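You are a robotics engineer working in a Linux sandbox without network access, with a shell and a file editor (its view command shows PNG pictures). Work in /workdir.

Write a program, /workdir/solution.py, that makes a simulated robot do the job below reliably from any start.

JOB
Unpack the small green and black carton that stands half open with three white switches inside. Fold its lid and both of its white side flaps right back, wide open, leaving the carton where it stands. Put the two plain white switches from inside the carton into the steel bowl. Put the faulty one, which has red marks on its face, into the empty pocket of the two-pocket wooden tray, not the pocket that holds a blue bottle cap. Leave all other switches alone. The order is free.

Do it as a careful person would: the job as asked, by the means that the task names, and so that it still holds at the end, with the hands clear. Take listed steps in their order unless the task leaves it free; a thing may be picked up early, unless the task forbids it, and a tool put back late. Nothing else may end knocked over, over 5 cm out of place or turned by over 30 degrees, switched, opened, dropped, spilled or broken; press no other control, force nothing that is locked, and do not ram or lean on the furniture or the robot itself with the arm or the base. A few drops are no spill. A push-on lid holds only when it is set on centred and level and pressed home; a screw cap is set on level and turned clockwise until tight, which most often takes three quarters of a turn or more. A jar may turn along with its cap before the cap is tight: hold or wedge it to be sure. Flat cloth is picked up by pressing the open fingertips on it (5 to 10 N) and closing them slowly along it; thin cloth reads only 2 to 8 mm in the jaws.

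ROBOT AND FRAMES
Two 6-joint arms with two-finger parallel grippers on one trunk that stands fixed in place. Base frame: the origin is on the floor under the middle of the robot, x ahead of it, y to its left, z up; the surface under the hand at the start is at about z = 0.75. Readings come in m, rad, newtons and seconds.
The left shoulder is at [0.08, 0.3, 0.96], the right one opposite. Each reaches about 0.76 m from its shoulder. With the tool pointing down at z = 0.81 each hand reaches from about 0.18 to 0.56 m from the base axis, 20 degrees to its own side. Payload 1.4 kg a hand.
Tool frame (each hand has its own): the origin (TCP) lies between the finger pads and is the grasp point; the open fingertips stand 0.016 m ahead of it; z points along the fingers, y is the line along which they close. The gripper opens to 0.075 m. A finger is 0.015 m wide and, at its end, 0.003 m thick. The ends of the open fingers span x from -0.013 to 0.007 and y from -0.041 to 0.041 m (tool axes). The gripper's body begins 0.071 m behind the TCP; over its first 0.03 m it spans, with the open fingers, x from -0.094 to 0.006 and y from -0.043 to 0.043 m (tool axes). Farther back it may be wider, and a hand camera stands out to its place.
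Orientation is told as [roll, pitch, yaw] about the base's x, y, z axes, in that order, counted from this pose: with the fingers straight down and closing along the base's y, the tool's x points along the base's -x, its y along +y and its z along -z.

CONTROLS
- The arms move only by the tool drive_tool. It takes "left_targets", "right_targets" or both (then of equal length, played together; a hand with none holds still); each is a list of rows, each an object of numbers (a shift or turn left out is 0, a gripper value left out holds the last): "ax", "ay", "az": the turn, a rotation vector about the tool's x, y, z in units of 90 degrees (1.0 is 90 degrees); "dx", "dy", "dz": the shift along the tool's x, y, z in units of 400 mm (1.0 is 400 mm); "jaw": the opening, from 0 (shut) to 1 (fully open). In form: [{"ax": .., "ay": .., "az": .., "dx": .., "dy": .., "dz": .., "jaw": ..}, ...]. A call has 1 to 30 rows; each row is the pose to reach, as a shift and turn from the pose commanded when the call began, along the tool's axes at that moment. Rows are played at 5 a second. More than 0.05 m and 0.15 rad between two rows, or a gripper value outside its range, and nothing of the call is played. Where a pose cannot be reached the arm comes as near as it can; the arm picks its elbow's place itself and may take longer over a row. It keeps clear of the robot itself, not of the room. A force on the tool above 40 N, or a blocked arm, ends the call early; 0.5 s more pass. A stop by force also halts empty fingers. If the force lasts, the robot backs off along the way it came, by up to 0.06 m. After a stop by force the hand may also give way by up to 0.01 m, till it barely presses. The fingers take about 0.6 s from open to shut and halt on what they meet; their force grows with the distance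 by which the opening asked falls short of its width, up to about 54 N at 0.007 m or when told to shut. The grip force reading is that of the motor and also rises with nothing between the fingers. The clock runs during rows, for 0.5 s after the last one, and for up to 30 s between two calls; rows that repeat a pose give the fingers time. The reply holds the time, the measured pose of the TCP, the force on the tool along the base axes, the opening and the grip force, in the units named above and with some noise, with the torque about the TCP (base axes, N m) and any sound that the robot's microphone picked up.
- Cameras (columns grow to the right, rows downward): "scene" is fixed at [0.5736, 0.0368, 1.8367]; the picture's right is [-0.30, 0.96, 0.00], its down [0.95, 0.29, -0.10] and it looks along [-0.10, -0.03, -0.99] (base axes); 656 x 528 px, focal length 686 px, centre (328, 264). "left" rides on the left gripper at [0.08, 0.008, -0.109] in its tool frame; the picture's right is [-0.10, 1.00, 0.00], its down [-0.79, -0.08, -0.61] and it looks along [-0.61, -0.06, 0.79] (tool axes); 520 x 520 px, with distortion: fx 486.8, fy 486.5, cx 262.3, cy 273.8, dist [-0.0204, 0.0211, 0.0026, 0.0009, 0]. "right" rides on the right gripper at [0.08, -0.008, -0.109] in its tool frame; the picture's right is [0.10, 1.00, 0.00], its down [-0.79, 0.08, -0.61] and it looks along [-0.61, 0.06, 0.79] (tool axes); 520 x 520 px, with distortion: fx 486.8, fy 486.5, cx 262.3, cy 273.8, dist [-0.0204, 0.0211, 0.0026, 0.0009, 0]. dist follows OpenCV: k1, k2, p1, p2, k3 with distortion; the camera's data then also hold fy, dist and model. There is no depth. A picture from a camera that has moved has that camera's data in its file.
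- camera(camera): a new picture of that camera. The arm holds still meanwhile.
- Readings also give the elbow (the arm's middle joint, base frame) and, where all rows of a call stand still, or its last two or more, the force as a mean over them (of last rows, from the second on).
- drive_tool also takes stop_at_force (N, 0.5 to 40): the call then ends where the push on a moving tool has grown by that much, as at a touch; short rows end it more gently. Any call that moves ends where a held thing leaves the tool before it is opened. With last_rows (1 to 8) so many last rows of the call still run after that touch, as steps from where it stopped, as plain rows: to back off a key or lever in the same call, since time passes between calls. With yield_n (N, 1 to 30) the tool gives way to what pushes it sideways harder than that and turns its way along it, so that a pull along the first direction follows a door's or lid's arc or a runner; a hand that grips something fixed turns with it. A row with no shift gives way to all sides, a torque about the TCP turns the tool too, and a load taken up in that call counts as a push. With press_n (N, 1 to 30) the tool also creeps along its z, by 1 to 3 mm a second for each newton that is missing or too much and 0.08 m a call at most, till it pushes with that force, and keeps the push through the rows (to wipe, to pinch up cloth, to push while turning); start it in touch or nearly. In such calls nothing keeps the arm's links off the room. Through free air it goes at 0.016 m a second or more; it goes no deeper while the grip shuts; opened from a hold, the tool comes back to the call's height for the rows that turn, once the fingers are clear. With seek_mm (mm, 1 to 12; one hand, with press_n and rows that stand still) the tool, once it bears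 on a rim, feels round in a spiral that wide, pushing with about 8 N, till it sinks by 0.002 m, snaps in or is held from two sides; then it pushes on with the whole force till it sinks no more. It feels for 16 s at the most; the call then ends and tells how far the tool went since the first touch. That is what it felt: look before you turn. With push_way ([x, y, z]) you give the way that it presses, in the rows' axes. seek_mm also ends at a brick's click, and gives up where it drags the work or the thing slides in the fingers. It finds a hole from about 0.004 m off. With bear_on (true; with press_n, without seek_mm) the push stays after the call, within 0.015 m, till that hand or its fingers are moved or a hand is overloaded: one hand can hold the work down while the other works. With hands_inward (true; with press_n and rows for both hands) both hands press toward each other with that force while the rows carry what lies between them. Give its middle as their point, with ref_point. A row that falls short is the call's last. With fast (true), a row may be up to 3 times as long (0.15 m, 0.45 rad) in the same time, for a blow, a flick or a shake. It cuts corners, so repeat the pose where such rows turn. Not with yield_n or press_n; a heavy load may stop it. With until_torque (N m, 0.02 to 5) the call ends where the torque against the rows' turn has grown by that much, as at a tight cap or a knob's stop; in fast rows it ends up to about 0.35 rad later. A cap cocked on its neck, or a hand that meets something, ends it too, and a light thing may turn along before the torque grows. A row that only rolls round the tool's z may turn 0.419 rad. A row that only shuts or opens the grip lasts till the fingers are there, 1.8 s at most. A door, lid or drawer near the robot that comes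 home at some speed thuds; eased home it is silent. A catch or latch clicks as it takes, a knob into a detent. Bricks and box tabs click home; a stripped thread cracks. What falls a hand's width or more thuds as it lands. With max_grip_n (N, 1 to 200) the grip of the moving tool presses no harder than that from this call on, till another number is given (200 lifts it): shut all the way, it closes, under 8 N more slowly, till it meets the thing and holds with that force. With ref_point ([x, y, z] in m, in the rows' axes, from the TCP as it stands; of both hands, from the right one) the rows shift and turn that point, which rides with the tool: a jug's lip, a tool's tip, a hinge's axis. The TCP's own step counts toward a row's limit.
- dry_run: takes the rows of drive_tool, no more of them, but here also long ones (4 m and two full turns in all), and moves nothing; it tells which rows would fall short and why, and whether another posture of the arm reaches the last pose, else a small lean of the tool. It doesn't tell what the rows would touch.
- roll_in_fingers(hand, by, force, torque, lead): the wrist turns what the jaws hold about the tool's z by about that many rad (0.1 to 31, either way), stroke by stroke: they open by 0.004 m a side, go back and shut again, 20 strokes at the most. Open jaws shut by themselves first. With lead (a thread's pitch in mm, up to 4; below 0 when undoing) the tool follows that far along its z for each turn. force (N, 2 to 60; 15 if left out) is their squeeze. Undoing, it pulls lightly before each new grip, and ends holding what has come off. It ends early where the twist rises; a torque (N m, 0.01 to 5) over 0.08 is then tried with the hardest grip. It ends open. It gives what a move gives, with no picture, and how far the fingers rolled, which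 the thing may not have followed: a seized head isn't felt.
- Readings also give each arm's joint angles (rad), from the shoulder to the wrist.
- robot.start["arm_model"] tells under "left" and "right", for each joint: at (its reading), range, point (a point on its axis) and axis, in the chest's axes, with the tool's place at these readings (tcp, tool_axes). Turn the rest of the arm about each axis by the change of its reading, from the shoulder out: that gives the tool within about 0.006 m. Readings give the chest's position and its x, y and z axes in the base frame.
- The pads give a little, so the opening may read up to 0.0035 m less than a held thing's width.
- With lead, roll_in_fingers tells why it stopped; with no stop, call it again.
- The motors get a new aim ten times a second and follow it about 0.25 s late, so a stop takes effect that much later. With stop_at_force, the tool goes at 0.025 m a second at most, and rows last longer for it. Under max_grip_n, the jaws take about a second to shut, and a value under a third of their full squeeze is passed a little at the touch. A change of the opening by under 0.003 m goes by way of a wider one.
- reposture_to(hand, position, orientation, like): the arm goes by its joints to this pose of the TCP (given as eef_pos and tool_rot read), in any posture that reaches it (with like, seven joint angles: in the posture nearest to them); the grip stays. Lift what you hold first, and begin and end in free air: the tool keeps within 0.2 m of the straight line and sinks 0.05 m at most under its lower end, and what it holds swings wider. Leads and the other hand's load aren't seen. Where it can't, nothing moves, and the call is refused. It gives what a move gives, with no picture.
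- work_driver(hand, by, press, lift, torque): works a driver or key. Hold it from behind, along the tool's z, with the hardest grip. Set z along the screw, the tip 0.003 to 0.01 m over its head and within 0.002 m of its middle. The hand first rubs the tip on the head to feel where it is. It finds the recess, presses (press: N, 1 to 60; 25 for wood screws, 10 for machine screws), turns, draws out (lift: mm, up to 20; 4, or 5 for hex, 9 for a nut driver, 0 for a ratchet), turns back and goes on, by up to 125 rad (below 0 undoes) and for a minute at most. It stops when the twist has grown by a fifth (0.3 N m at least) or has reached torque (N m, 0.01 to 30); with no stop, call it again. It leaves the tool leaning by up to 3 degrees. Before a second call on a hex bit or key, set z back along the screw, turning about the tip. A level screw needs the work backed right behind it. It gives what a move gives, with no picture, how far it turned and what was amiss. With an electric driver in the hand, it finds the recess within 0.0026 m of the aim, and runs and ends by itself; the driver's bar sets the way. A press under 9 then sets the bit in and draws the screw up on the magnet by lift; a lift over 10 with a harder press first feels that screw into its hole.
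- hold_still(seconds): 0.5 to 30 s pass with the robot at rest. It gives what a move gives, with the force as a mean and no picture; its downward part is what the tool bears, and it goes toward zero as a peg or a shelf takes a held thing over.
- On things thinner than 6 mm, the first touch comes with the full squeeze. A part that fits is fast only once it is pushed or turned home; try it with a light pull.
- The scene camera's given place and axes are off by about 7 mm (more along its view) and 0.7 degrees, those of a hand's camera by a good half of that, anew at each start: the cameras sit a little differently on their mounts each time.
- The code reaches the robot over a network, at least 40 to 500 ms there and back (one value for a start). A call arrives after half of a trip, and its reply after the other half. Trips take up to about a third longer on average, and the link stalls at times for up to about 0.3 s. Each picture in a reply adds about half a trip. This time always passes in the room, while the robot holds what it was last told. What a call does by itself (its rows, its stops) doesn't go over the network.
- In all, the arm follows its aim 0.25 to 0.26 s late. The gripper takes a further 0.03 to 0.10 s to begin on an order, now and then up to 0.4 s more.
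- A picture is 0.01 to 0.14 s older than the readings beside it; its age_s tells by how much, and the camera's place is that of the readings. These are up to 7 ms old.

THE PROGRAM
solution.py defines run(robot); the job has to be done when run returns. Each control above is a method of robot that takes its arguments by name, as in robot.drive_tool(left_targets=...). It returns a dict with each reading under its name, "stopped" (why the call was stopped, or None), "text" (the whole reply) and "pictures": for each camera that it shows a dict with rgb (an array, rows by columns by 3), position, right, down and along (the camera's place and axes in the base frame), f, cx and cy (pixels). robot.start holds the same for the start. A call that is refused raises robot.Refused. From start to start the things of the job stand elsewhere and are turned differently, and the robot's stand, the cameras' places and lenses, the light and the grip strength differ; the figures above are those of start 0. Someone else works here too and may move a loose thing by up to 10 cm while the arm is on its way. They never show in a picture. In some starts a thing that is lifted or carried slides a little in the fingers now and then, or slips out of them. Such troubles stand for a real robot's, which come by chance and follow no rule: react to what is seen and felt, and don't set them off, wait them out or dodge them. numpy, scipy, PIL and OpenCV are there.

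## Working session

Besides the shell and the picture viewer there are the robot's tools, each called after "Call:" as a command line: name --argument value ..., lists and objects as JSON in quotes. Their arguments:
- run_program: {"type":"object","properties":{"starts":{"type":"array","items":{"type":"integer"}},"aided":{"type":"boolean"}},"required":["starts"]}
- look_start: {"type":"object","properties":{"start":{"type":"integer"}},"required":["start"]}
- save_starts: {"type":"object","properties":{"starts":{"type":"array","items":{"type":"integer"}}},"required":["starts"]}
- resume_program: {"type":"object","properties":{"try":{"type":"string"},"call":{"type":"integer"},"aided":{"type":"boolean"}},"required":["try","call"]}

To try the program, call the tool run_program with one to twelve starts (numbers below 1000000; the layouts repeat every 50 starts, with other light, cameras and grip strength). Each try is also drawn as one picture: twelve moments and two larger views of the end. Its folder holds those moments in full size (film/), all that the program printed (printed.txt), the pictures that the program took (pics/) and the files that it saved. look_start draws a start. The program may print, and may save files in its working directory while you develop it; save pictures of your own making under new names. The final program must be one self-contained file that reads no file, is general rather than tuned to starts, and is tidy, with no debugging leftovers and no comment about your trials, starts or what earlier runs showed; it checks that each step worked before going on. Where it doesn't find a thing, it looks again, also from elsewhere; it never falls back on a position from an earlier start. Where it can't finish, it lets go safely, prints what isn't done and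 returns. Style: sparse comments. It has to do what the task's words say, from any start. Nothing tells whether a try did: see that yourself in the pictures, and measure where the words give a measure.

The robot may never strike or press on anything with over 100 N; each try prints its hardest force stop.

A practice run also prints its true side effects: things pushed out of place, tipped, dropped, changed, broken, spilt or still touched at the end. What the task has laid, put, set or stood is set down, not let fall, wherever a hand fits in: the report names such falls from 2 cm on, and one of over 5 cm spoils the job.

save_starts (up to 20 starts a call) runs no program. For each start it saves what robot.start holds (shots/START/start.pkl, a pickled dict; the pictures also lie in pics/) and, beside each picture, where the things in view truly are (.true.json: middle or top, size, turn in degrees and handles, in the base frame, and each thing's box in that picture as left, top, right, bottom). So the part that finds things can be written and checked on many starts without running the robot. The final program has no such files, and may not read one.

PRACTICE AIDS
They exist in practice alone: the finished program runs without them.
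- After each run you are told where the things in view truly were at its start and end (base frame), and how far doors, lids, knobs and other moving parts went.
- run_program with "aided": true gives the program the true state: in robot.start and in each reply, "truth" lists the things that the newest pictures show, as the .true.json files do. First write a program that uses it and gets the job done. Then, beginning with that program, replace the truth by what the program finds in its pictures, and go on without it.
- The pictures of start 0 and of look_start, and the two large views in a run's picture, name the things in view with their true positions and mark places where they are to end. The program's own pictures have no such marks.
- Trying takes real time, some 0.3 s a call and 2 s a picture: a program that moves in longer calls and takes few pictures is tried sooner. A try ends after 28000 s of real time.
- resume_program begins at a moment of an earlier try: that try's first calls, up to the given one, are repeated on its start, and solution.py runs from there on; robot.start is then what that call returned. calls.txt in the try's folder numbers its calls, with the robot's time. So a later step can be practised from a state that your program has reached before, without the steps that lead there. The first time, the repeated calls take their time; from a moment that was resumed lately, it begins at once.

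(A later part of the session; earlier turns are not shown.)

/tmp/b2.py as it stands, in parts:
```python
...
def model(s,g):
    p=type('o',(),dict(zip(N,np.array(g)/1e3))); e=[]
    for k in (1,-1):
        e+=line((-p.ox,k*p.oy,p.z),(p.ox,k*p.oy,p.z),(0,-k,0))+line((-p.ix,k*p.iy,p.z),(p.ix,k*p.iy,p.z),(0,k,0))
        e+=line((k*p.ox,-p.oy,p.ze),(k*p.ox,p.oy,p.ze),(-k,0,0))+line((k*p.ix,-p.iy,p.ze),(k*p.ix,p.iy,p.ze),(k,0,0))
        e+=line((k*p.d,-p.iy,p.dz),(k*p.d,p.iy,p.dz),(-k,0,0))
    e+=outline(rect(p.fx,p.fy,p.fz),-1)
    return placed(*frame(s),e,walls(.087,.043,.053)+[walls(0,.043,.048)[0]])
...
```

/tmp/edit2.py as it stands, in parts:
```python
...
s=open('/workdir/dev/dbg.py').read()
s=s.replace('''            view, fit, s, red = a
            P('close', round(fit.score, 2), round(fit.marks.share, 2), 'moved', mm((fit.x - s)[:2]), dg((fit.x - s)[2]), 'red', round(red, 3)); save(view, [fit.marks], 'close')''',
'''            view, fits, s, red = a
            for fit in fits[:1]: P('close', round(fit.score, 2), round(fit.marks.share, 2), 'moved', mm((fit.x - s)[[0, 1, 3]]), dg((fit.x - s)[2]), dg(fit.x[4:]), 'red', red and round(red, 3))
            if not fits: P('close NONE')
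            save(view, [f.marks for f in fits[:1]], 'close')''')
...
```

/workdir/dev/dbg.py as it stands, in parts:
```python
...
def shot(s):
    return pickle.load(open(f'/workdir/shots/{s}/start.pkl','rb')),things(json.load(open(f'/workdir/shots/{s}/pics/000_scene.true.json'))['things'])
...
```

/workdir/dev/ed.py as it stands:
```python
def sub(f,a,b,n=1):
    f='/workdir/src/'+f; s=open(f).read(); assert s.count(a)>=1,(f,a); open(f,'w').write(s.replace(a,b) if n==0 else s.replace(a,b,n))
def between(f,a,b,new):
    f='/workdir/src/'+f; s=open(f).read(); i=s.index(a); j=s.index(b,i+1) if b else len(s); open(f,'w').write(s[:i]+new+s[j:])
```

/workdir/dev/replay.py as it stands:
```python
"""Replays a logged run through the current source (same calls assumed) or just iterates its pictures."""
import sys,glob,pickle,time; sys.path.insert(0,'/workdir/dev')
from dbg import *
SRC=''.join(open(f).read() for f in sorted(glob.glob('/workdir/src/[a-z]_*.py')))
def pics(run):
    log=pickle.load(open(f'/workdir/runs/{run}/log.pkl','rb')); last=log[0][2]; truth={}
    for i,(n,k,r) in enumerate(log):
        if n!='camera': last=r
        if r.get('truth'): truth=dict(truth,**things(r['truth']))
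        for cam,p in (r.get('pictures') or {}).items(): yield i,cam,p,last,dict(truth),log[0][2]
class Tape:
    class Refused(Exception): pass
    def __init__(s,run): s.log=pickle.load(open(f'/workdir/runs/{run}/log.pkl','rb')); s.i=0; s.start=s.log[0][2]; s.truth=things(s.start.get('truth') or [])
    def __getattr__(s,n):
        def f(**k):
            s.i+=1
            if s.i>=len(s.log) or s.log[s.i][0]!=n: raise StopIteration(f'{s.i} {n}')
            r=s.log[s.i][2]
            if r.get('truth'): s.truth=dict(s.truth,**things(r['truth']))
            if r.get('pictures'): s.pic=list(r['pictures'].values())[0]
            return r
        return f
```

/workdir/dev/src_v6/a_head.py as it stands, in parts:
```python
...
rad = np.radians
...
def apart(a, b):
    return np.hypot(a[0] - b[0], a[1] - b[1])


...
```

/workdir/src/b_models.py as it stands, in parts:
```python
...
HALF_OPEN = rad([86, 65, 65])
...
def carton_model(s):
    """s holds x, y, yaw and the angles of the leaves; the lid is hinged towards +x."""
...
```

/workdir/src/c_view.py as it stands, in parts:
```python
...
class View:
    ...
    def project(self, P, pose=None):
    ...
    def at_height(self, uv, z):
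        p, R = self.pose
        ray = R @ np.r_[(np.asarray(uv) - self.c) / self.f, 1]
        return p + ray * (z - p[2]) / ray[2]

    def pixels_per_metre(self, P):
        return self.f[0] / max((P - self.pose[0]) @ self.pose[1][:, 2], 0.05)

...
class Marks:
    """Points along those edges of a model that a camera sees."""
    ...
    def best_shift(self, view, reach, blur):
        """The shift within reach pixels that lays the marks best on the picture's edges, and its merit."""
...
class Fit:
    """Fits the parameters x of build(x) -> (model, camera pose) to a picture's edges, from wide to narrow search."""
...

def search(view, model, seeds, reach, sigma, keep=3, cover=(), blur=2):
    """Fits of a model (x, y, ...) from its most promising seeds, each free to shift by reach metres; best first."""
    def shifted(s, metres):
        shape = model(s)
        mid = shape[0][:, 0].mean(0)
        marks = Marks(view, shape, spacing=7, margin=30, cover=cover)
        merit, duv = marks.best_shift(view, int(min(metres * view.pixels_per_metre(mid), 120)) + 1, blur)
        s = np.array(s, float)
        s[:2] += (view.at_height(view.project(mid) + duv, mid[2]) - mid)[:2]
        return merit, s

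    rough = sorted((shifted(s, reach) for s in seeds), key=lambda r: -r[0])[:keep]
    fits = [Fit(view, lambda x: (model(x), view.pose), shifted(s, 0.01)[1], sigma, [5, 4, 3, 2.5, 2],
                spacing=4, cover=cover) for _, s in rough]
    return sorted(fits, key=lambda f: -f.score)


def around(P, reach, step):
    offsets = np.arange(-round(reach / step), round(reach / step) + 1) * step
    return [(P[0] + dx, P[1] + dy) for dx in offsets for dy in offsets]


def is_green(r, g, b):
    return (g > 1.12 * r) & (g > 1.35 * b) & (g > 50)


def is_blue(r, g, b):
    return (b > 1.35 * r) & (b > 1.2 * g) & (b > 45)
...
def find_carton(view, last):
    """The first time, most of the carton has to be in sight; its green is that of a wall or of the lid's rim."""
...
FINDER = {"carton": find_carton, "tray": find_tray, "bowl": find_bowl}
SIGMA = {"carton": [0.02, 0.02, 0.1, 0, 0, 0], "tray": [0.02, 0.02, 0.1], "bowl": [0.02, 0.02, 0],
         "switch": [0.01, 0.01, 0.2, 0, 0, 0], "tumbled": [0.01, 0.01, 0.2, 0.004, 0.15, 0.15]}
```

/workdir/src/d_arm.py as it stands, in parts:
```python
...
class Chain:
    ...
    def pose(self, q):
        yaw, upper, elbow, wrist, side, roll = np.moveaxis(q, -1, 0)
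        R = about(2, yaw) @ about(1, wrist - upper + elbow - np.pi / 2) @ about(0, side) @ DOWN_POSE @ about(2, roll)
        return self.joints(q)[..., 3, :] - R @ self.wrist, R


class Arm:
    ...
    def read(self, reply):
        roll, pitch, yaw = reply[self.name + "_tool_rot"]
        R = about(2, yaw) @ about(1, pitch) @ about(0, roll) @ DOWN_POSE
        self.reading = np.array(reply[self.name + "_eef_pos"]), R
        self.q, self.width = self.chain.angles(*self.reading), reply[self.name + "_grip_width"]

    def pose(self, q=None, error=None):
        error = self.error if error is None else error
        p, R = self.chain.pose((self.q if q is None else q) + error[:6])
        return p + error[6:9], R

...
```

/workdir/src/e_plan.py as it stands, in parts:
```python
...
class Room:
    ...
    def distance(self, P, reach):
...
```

View /tmp/c.png

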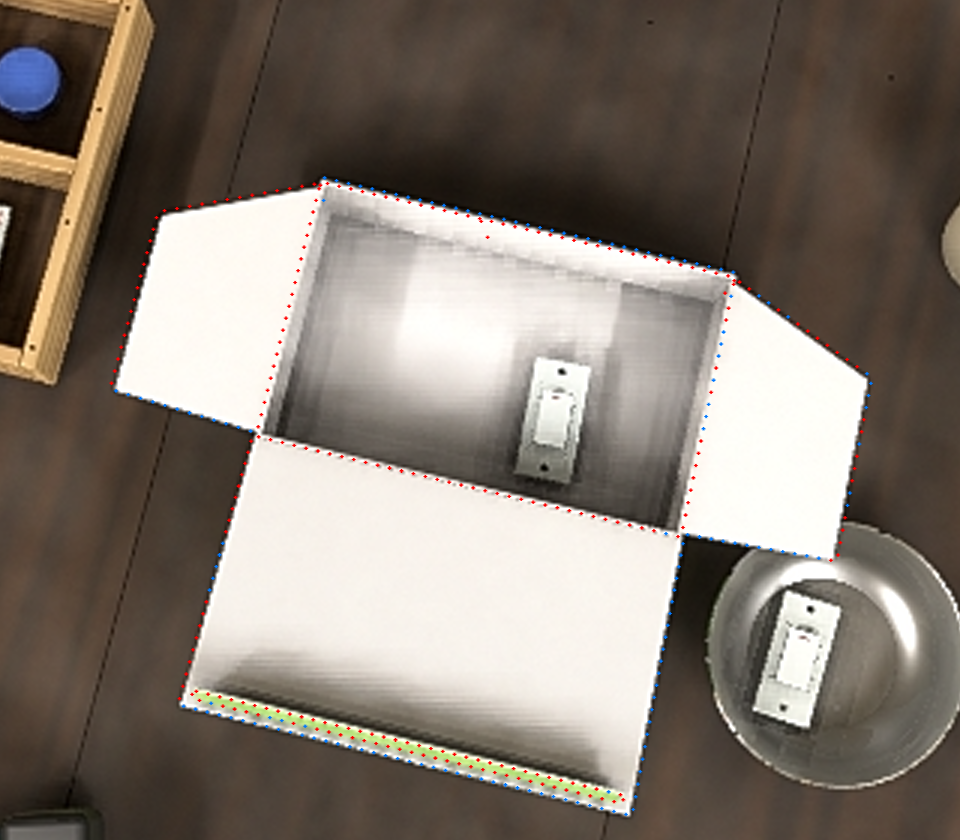

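```bash
cd /workdir && python3 - <<'E'
import glob,re,numpy as np
v=[]
for f in glob.glob('/workdir/runs/0*/notes.txt'):
    if '/032' in f or '/033' in f or '/031' in f or '/019' in f or '/017' in f: continue
    t=open(f).read()
    k=[float(s) for s in re.findall(r'track carton \[\(([\d.]+)',t)]
    b=[float(s) for s in re.findall(r'track bowl \[\(([\d.]+)',t)]
    r=[float(s) for s in re.findall(r'track tray \[\(([\d.]+)',t)]
    if k and b and r: v.append((min(k),k[0],min(b),min(r),f.split('/')[-2]))
print(len(v)); print(*sorted(v)[:8],sep='\n'); print('bowl',*sorted(v,key=lambda x:x[2])[:5],sep='\n'); print('tray',*sorted(v,key=lambda x:x[3])[:4],sep='\n')
E
cat > dev/t32.py <<'E'
"""Scene camera's error along its view, by the carton at the start."""
import sys; sys.path.insert(0,'dev')
from replay import *
exec(SRC)
def dz(V,s):
    f=Fit(V,lambda x:(carton_model(np.r_[x[:3],s[3:]]),(V.pose[0]+x[3]*V.pose[1][:,2],V.pose[1])),np.r_[s[:3],0],[.02,.02,.1,.03],[6,5,4,3,2.5,2],spacing=4); return f
for i,cam,p,last,truth,start in pics('035_start459'):
    if i in(5,103):
        V=View(p); s=np.r_[.5536,-.0154,0,rad([169.5,174.4,174.8]) if i>5 else HALF_OPEN]; f=dz(V,s); print(i,f.score,f.x[3])
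        if i>5: print([(round(float(g.score),2),((g.x-s)[:2]*1e3).round().tolist()) for g in find_carton(V,s)])
o=[]
for n in list(range(50))+list(range(5000,5100)):
    d,T=shot(n); V=View(d['pictures']['scene']); s=search(V,carton_model,[T['carton']],.035,SIGMA['carton'],blur=3)[0]; f=dz(V,s.x); o.append((round(f.x[3]*1e3),round(float(s.score),2),round(float(f.score),2),n))
o.sort(); print(np.mean([x[0] for x in o]),np.std([x[0] for x in o])); print(o[:6],o[-6:])
E
python3 dev/t32.py
```

```text
81
(0.37, 0.74, 0.82, 0.88, '035_start459')
(0.43, 0.6, 0.8, 0.8, '020_start230')
(0.45, 0.66, 0.95, 0.8, '015_start108')
(0.47, 0.68, 0.95, 0.77, '016_start108')
(0.48, 0.59, 0.5, 0.53, '015_start57')
(0.48, 0.63, 0.95, 0.77, '018_start108')
(0.49, 0.59, 0.88, 0.71, '013_start8')
(0.5, 0.66, 0.67, 0.73, '034_start438')
bowl
(0.63, 0.63, 0.46, 0.82, '013_start21')
(0.64, 0.68, 0.5, 0.59, '015_start139')
(0.48, 0.59, 0.5, 0.53, '015_start57')
(0.57, 0.57, 0.56, 0.82, '028_start5003')
(0.58, 0.67, 0.56, 0.8, '035_start453')
tray
(0.68, 0.7, 0.76, 0.4, '015_start106')
(0.51, 0.61, 0.57, 0.53, '013_start3')
(0.48, 0.59, 0.5, 0.53, '015_start57')
(0.8, 0.83, 0.64, 0.58, '015_start121')
5 0.6993755 -0.0036685243007752756
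103 0.7356177 -0.010896402054560748
[(0.41, [-1.0, 13.0]), (0.38, [-0.0, -0.0]), (0.36, [-1.0, -36.0]), (0.35, [-2.0, -3.0]), (0.32, [-2.0, 5.0])]
8.0 9.54498122924643
[(-23, 0.53, 0.69, 5010), (-15, 0.62, 0.83, 5088), (-13, 0.75, 0.85, 1), (-12, 0.69, 0.79, 37), (-9, 0.72, 0.74, 5002), (-8, 0.69, 0.69, 17)] [(24, 0.5, 0.6, 22), (24, 0.67, 0.87, 5071), (25, 0.65, 0.8, 5006), (26, 0.51, 0.62, 5073), (27, 0.54, 0.8, 5078), (31, 0.7, 0.79, 5052)]
```

```bash
cd /workdir && rm -rf dev/src_v7 && cp -r src dev/src_v7 && grep -n "^def search" -A20 src/c_view.py && python3 - <<'E'
import sys; sys.path.insert(0,'dev')
from ed import *
between('c_view.py','def search(view, model','def around(','''def search(view, model, seeds, reach, sigma, keep=3, cover=(), blur=2):
    """Fits of a model (x, y, ...) from its most promising seeds, each free to shift by reach metres; best first.

    The last sigma is that of the camera's distance.
    """
    def shifted(s, metres):
        shape = model(s)
        mid = shape[0][:, 0].mean(0)
        marks = Marks(view, shape, spacing=7, margin=30, cover=cover)
        merit, duv = marks.best_shift(view, int(min(metres * view.pixels_per_metre(mid), 120)) + 1, blur)
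        s = np.array(s, float)
        s[:2] += (view.at_height(view.project(mid) + duv, mid[2]) - mid)[:2]
        return merit, s

    def fitted(s):
        eye, R = view.pose
        ray = model(s)[0][:, 0].mean(0) - eye
        fit = Fit(view, lambda x: (model(x[:-1]), (eye + x[-1] * ray, R)), np.r_[s, 0], sigma, [5, 4, 3, 2.5, 2],
                  spacing=4, cover=cover)
        fit.x = fit.x[:-1]
        return fit

    rough = sorted((shifted(s, reach) for s in seeds), key=lambda r: -r[0])[:keep]
    return sorted((fitted(shifted(s, 0.01)[1]) for _, s in rough), key=lambda fit: -fit.score)


''')
sub('c_view.py','The last sigma is that of the camera\'s distance.','The last sigma is that of the camera\'s distance, as a share of it.')
sub('c_view.py','''SIGMA = {"carton": [0.02, 0.02, 0.1, 0, 0, 0], "tray": [0.02, 0.02, 0.1], "bowl": [0.02, 0.02, 0],
         "switch": [0.01, 0.01, 0.2, 0, 0, 0], "tumbled": [0.01, 0.01, 0.2, 0.004, 0.15, 0.15]}''',
'''SIGMA = {"carton": [0.02, 0.02, 0.1, 0, 0, 0, 0.012], "tray": [0.02, 0.02, 0.1, 0], "bowl": [0.02, 0.02, 0, 0],
         "switch": [0.01, 0.01, 0.2, 0, 0, 0, 0], "tumbled": [0.01, 0.01, 0.2, 0.004, 0.15, 0.15, 0]}''')
E
grep -n "SIGMA\[" src/*.py
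cat > dev/t33.py <<'E'
"""True and best wrong score of the open carton in a run's last scene picture, with and without free distance."""
import sys; sys.path.insert(0,'dev')
from replay import *
exec(SRC)
for rn in sys.argv[1:]:
    rn=rn.replace('runs/',''); c=shot(int(rn.split('start')[1])%50)[1]['carton']
    p=[p for i,cam,p,*_ in pics(rn) if cam=='scene'][-1]; V=View(p); c[3:]=rad([169.5,174.4,174.6]); o=rn
    SIGMA['carton'][-1]=.012; true=search(V,carton_model,[c],.035,SIGMA['carton'],blur=3)[0]
    for d in (0,.012):
        SIGMA['carton'][-1]=d; t=search(V,carton_model,[true.x],.008,SIGMA['carton'])[0]; F=find_carton(V,true.x)
        o+=f' | true {t.score:.2f} off {apart(t.x,true.x)*1e3:.1f} first off {apart(F[0].x,true.x)*1e3:.0f} wrong {max([f.score for f in F if apart(f.x,true.x)>.004]+[0]):.2f}'
    print(o,flush=True)
E
export OMP_NUM_THREADS=1 OPENBLAS_NUM_THREADS=1; (python3 dev/t33.py runs/035* runs/028* runs/020_start230 > /tmp/a.txt 2>&1 & python3 dev/t33.py runs/034* runs/018* runs/015_start57 runs/033_start5010 > /tmp/b.txt 2>&1; wait); cat /tmp/a.txt /tmp/b.txt
```

```text
176:def search(view, model, seeds, reach, sigma, keep=3, cover=(), blur=2):
177-    """Fits of a model (x, y, ...) from its most promising seeds, each free to shift by reach metres; best first."""
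178-    def shifted(s, metres):
179-        shape = model(s)
180-        mid = shape[0][:, 0].mean(0)
181-        marks = Marks(view, shape, spacing=7, margin=30, cover=cover)
182-        merit, duv = marks.best_shift(view, int(min(metres * view.pixels_per_metre(mid), 120)) + 1, blur)
183-        s = np.array(s, float)
184-        s[:2] += (view.at_height(view.project(mid) + duv, mid[2]) - mid)[:2]
185-        return merit, s
186-
187-    rough = sorted((shifted(s, reach) for s in seeds), key=lambda r: -r[0])[:keep]
188-    fits = [Fit(view, lambda x: (model(x), view.pose), shifted(s, 0.01)[1], sigma, [5, 4, 3, 2.5, 2],
189-                spacing=4, cover=cover) for _, s in rough]
190-    return sorted(fits, key=lambda f: -f.score)
191-
192-
193-def around(P, reach, step):
194-    offsets = np.arange(-round(reach / step), round(reach / step) + 1) * step
195-    return [(P[0] + dx, P[1] + dy) for dx in offsets for dy in offsets]
196-
src/c_view.py:237:    fits = search(view, carton_model, seeds, 0.05, SIGMA["carton"], keep=5, blur=3)
src/c_view.py:245:    return search(view, tray_model, seeds, 0.03, SIGMA["tray"])
src/c_view.py:250:    return [fit for fit in search(view, model, seeds, 0.06, SIGMA["bowl"], keep=8) if fit.marks.share > 0.5]
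src/c_view.py:303:    sigma = SIGMA["tumbled" if tumbled and near else "switch"]
src/f_job.py:217:            fits = search(view, MODEL[name], [self.things[name]], 0.008, SIGMA[name], cover=self.cover(name))
src/f_job.py:376:            fit = search(view, switch_model, [s], 0.004, SIGMA["switch"], cover=self.cover())[0]
035_start448 | true 0.66 off 0.6 first off 1 wrong 0.00 | true 0.68 off 0.0 first off 0 wrong 0.00
035_start449 | true 0.70 off 0.1 first off 0 wrong 0.51 | true 0.68 off 0.0 first off 0 wrong 0.53
035_start452 | true 0.55 off 1.2 first off 1 wrong 0.37 | true 0.73 off 0.0 first off 0 wrong 0.45
035_start453 | true 0.64 off 1.4 first off 1 wrong 0.44 | true 0.83 off 0.1 first off 0 wrong 0.40
035_start456 | true 0.70 off 0.5 first off 0 wrong 0.00 | true 0.63 off 0.0 first off 0 wrong 0.00
035_start458 | true 0.56 off 1.1 first off 1 wrong 0.00 | true 0.67 off 0.0 first off 0 wrong 0.00
035_start459 | true 0.40 off 1.0 first off 1 wrong 0.38 | true 0.74 off 0.0 first off 0 wrong 0.41
035_start463 | true 0.64 off 1.0 first off 1 wrong 0.40 | true 0.84 off 0.0 first off 0 wrong 0.43
035_start471 | true 0.69 off 0.3 first off 0 wrong 0.00 | true 0.68 off 0.0 first off 0 wrong 0.00
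035_start473 | true 0.57 off 1.4 first off 1 wrong 0.40 | true 0.57 off 0.0 first off 0 wrong 0.41
035_start479 | true 0.59 off 0.6 first off 1 wrong 0.00 | true 0.68 off 0.1 first off 0 wrong 0.00
035_start489 | true 0.82 off 0.6 first off 1 wrong 0.00 | true 0.81 off 0.0 first off 1 wrong 0.00
028_start5003 | true 0.58 off 0.7 first off 1 wrong 0.43 | true 0.63 off 0.0 first off 0 wrong 0.46
028_start5024 | true 0.58 off 1.5 first off 1 wrong 0.00 | true 0.72 off 0.1 first off 0 wrong 0.00
028_start5033 | true 0.52 off 0.5 first off 0 wrong 0.00 | true 0.58 off 0.1 first off 0 wrong 0.00
028_start5056 | true 0.60 off 1.0 first off 1 wrong 0.00 | true 0.71 off 0.0 first off 0 wrong 0.00
028_start5075 | true 0.61 off 1.5 first off 2 wrong 0.40 | true 0.70 off 0.0 first off 0 wrong 0.42
028_start5079 | true 0.65 off 0.5 first off 0 wrong 0.00 | true 0.67 off 0.0 first off 0 wrong 0.00
020_start230 | true 0.57 off 0.6 first off 1 wrong 0.34 | true 0.70 off 0.0 first off 0 wrong 0.40
034_start433 | true 0.70 off 0.1 first off 0 wrong 0.00 | true 0.63 off 0.1 first off 0 wrong 0.00
034_start434 | true 0.74 off 0.2 first off 0 wrong 0.44 | true 0.74 off 0.0 first off 0 wrong 0.47
034_start435 | true 0.73 off 0.2 first off 0 wrong 0.35 | true 0.71 off 0.2 first off 0 wrong 0.35
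034_start436 | true 0.68 off 0.1 first off 0 wrong 0.00 | true 0.73 off 0.0 first off 0 wrong 0.00
034_start437 | true 0.68 off 0.6 first off 1 wrong 0.00 | true 0.72 off 0.0 first off 0 wrong 0.00
034_start438 | true 0.60 off 1.5 first off 2 wrong 0.00 | true 0.66 off 0.0 first off 0 wrong 0.00
034_start440 | true 0.58 off 0.3 first off 0 wrong 0.40 | true 0.73 off 0.0 first off 0 wrong 0.42
034_start441 | true 0.68 off 0.1 first off 0 wrong 0.00 | true 0.73 off 0.0 first off 0 wrong 0.29
034_start442 | true 0.66 off 0.8 first off 1 wrong 0.43 | true 0.81 off 0.0 first off 0 wrong 0.48
034_start445 | true 0.55 off 1.1 first off 2 wrong 0.34 | true 0.79 off 0.0 first off 0 wrong 0.47
034_start446 | true 0.71 off 0.2 first off 0 wrong 0.00 | true 0.70 off 0.0 first off 0 wrong 0.00
034_start447 | true 0.67 off 0.0 first off 0 wrong 0.35 | true 0.60 off 0.0 first off 0 wrong 0.38
018_start108 | true 0.51 off 0.8 first off 1 wrong 0.29 | true 0.76 off 0.1 first off 0 wrong 0.44
018_start209 | true 0.70 off 0.6 first off 1 wrong 0.00 | true 0.76 off 0.1 first off 0 wrong 0.00
018_start253 | true 0.67 off 0.3 first off 0 wrong 0.42 | true 0.72 off 0.0 first off 0 wrong 0.45
018_start279 | true 0.67 off 1.2 first off 1 wrong 0.40 | true 0.66 off 0.1 first off 0 wrong 0.43
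015_start57 | true 0.61 off 1.5 first off 2 wrong 0.00 | true 0.73 off 0.0 first off 0 wrong 0.00
033_start5010 | true 0.44 off 5.5 first off 6 wrong 0.45 | true 0.64 off 0.1 first off 0 wrong 0.38
```

```bash
cd /workdir && ls dev src runs | head -150 && cat dev/final.sh dev/build.sh
```

```text
dev:
__pycache__
build.sh
bundle.py
clean_021.py
collect.py
dbg.py
ed.py
events.py
final.sh
kin.py
lib.py
marg.py
mont.py
moves.py
replay.py
slides.py
slides2.py
src_v1
src_v2
src_v3
src_v4
src_v5
src_v6
src_v7
strays.py
summ.py
t1.py
t10.py
t11.py
t12.py
t13.py
t14.py
t15.py
t16.py
t17.py
t18.py
t19.py
t2.py
t20.py
t20_all.txt
t21.py
t22.py
t23.py
t24.py
t25.py
t26.py
t27.py
t28.py
t29.py
t3.py
t30.py
t31.py
t32.py
t33.py
t4.py
t5.py
t6.py
t7.py
t7b.py
t8.py
t9.py
tail.py
tail_blind.py
tail_collect.py
tail_drop.py
tail_fric.py
vis.py
viz.py

runs:
005_start0
006_start0
007_start0
008_start1
008_start21
008_start3
008_start8
009_start0
009_start1
010_start1
011_start1
012_start0
013_start1
013_start21
013_start23
013_start3
013_start39
013_start8
014_start50
014_start57
015_start106
015_start108
015_start121
015_start123
015_start139
015_start57
016_start108
016_start202
016_start204
016_start205
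016_start207
016_start209
016_start210
016_start211
016_start212
016_start213
017_start214
017_start215
017_start216
017_start217
018_start108
018_start209
018_start253
018_start279
019_start218
019_start219
019_start220
019_start222
020_start224
020_start225
020_start226
020_start227
020_start228
020_start230
020_start231
020_start232
021_start258
021_start271
022_start258
022_start273
028_start5003
028_start5024
028_start5033
028_start5056
028_start5075
028_start5079
029_start306
029_start313
029_start329
030_start352
030_start353
030_start355
030_start356
030_start358
030_start359
030_start361
030_start371
030_start389
030_start390
#!/bin/bash
# final.sh: builds the clean solution.py (development hooks stripped)
cd /workdir
cat src/[a-z]_*.py | python3 -c "
import sys,re
s=sys.stdin.read()
s=re.sub(r'    def note\(self, \*what\):\n        pass\n\n','',s)
s=''.join(l for l in s.splitlines(True) if not re.match(r'\s*(self\.note\(|plan\.info =)',l))
open('solution.py','w').write(s.rstrip()+'\n')"
python3 -m py_compile solution.py && wc -l solution.py && ! grep -nE "note|\.info\b" solution.py
#!/bin/bash
# build.sh [tail]: concatenates src parts (+ optional dev tail) into solution.py
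cd /workdir
cat src/[a-z]_*.py $1 > solution.py
python3 -m py_compile solution.py && wc -l solution.py
```

```bash
cd /workdir && diff -r src dev/src_v7; cat dev/t20.py; cat dev/t28.py; nproc
```

```text
diff -r src/c_view.py dev/src_v7/c_view.py
177,180c177
<     """Fits of a model (x, y, ...) from its most promising seeds, each free to shift by reach metres; best first.
< 
<     The last sigma is that of the camera's distance, as a share of it.
<     """
---
>     """Fits of a model (x, y, ...) from its most promising seeds, each free to shift by reach metres; best first."""
190,197d186
<     def fitted(s):
<         eye, R = view.pose
<         ray = model(s)[0][:, 0].mean(0) - eye
<         fit = Fit(view, lambda x: (model(x[:-1]), (eye + x[-1] * ray, R)), np.r_[s, 0], sigma, [5, 4, 3, 2.5, 2],
<                   spacing=4, cover=cover)
<         fit.x = fit.x[:-1]
<         return fit
< 
199c188,190
<     return sorted((fitted(shifted(s, 0.01)[1]) for _, s in rough), key=lambda fit: -fit.score)
---
>     fits = [Fit(view, lambda x: (model(x), view.pose), shifted(s, 0.01)[1], sigma, [5, 4, 3, 2.5, 2],
>                 spacing=4, cover=cover) for _, s in rough]
>     return sorted(fits, key=lambda f: -f.score)
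334,335c325,326
< SIGMA = {"carton": [0.02, 0.02, 0.1, 0, 0, 0, 0.012], "tray": [0.02, 0.02, 0.1, 0], "bowl": [0.02, 0.02, 0, 0],
<          "switch": [0.01, 0.01, 0.2, 0, 0, 0, 0], "tumbled": [0.01, 0.01, 0.2, 0.004, 0.15, 0.15, 0]}
---
> SIGMA = {"carton": [0.02, 0.02, 0.1, 0, 0, 0], "tray": [0.02, 0.02, 0.1], "bowl": [0.02, 0.02, 0],
>          "switch": [0.01, 0.01, 0.2, 0, 0, 0], "tumbled": [0.01, 0.01, 0.2, 0.004, 0.15, 0.15]}
"""Finders and finger fit on saved starts."""
import sys,time,glob; sys.path.insert(0,'dev')
from replay import *
exec(SRC)
class Rb:
    def __init__(s,d): s.start=d
    def camera(s,camera): return s.start
for n in map(int,sys.argv[1:]):
    d,T=shot(n); job=Job(Rb(d)); V=job.scene_view(); o=f'{n} med {np.median(V.grey):3.0f}'
    T['tray'][2]=0; off=None
    for k in MODEL:
        F=FINDER[k](V,None)
        if not F: o+=f' | {k} NONE'; continue
        f=F[0]; e=f.x[:3]-T[k][:3]; e[2]=(e[2]+np.pi)%(2*np.pi)-np.pi
        if off is None: off=e[:2].copy()
        bad=np.linalg.norm(e[:2]-off*(k!='carton'))>(.045 if k=='carton' else .01) or abs(e[2])>.05
        alt=max([g.score for g in F if apart(g.x,f.x)>.01]+[0])
        o+=f' | {k} {f.score:.2f}/{f.marks.share:.2f} alt {alt:.2f} {((e[:2]-off*(k!="carton"))*1e3).round().astype(int)}'+' BAD'*int(bad)
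    C=find_cups(V,{k:F[0].x for k in MODEL for F in [FINDER[k](V,None)] if F},[]); o+=f' | cups {[(round(float(c.score),2),int(1e3*apart(c.x[:2]-off,T["cup"]))) for c in C] if "cup" in T else len(C)}'
    for arm in job.arms:
        view=job.tool_view(arm,d['pictures'][arm.name]); model=finger_model(arm.width)
        shift=Marks(view,model).best_shift(view,30,3)[1]; x=-view.pose[1]@np.r_[shift/view.pixels_per_metre(np.zeros(3)),0]
        f=Fit(view,lambda x:(model,(view.pose[0]+x,view.pose[1])),x,[.004]*3,[12,10,8,6,4,3,3],prior=np.zeros(3),spacing=4)
        o+=f' | {f.score:.2f} {(f.x*1e3).round().astype(int)}'
    print(o,flush=True)
"""Finding the carton in an arm's first hand picture, with nothing known."""
import sys; sys.path.insert(0,'dev')
from replay import *
exec(SRC)
for rn in sys.argv[1:]:
    rn=rn.replace('runs/',''); tape=Tape(rn); job=Job(tape); c=shot(int(rn.split('start')[1])%50)[1]['carton']; n_scene=0
    for i,cam,p,last,truth,start in pics(rn):
        n_scene+=cam=='scene' and i>0
        if cam!='scene' and n_scene:
            arm=getattr(job,cam); arm.read(last); job.robot=type('R',(),{'camera':lambda s,camera:{'pictures':{cam:p}}})(); V=job.hand_view(arm); t0=time.time()
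            F=find_carton(V,None); print(rn,i,[(round(float(f.score),2),round(float(f.marks.share),2),((f.x-c)[:2]*1e3).round().tolist(),round(np.degrees(f.x[2]))) for f in F],f'{time.time()-t0:.1f}s'); break
2
```

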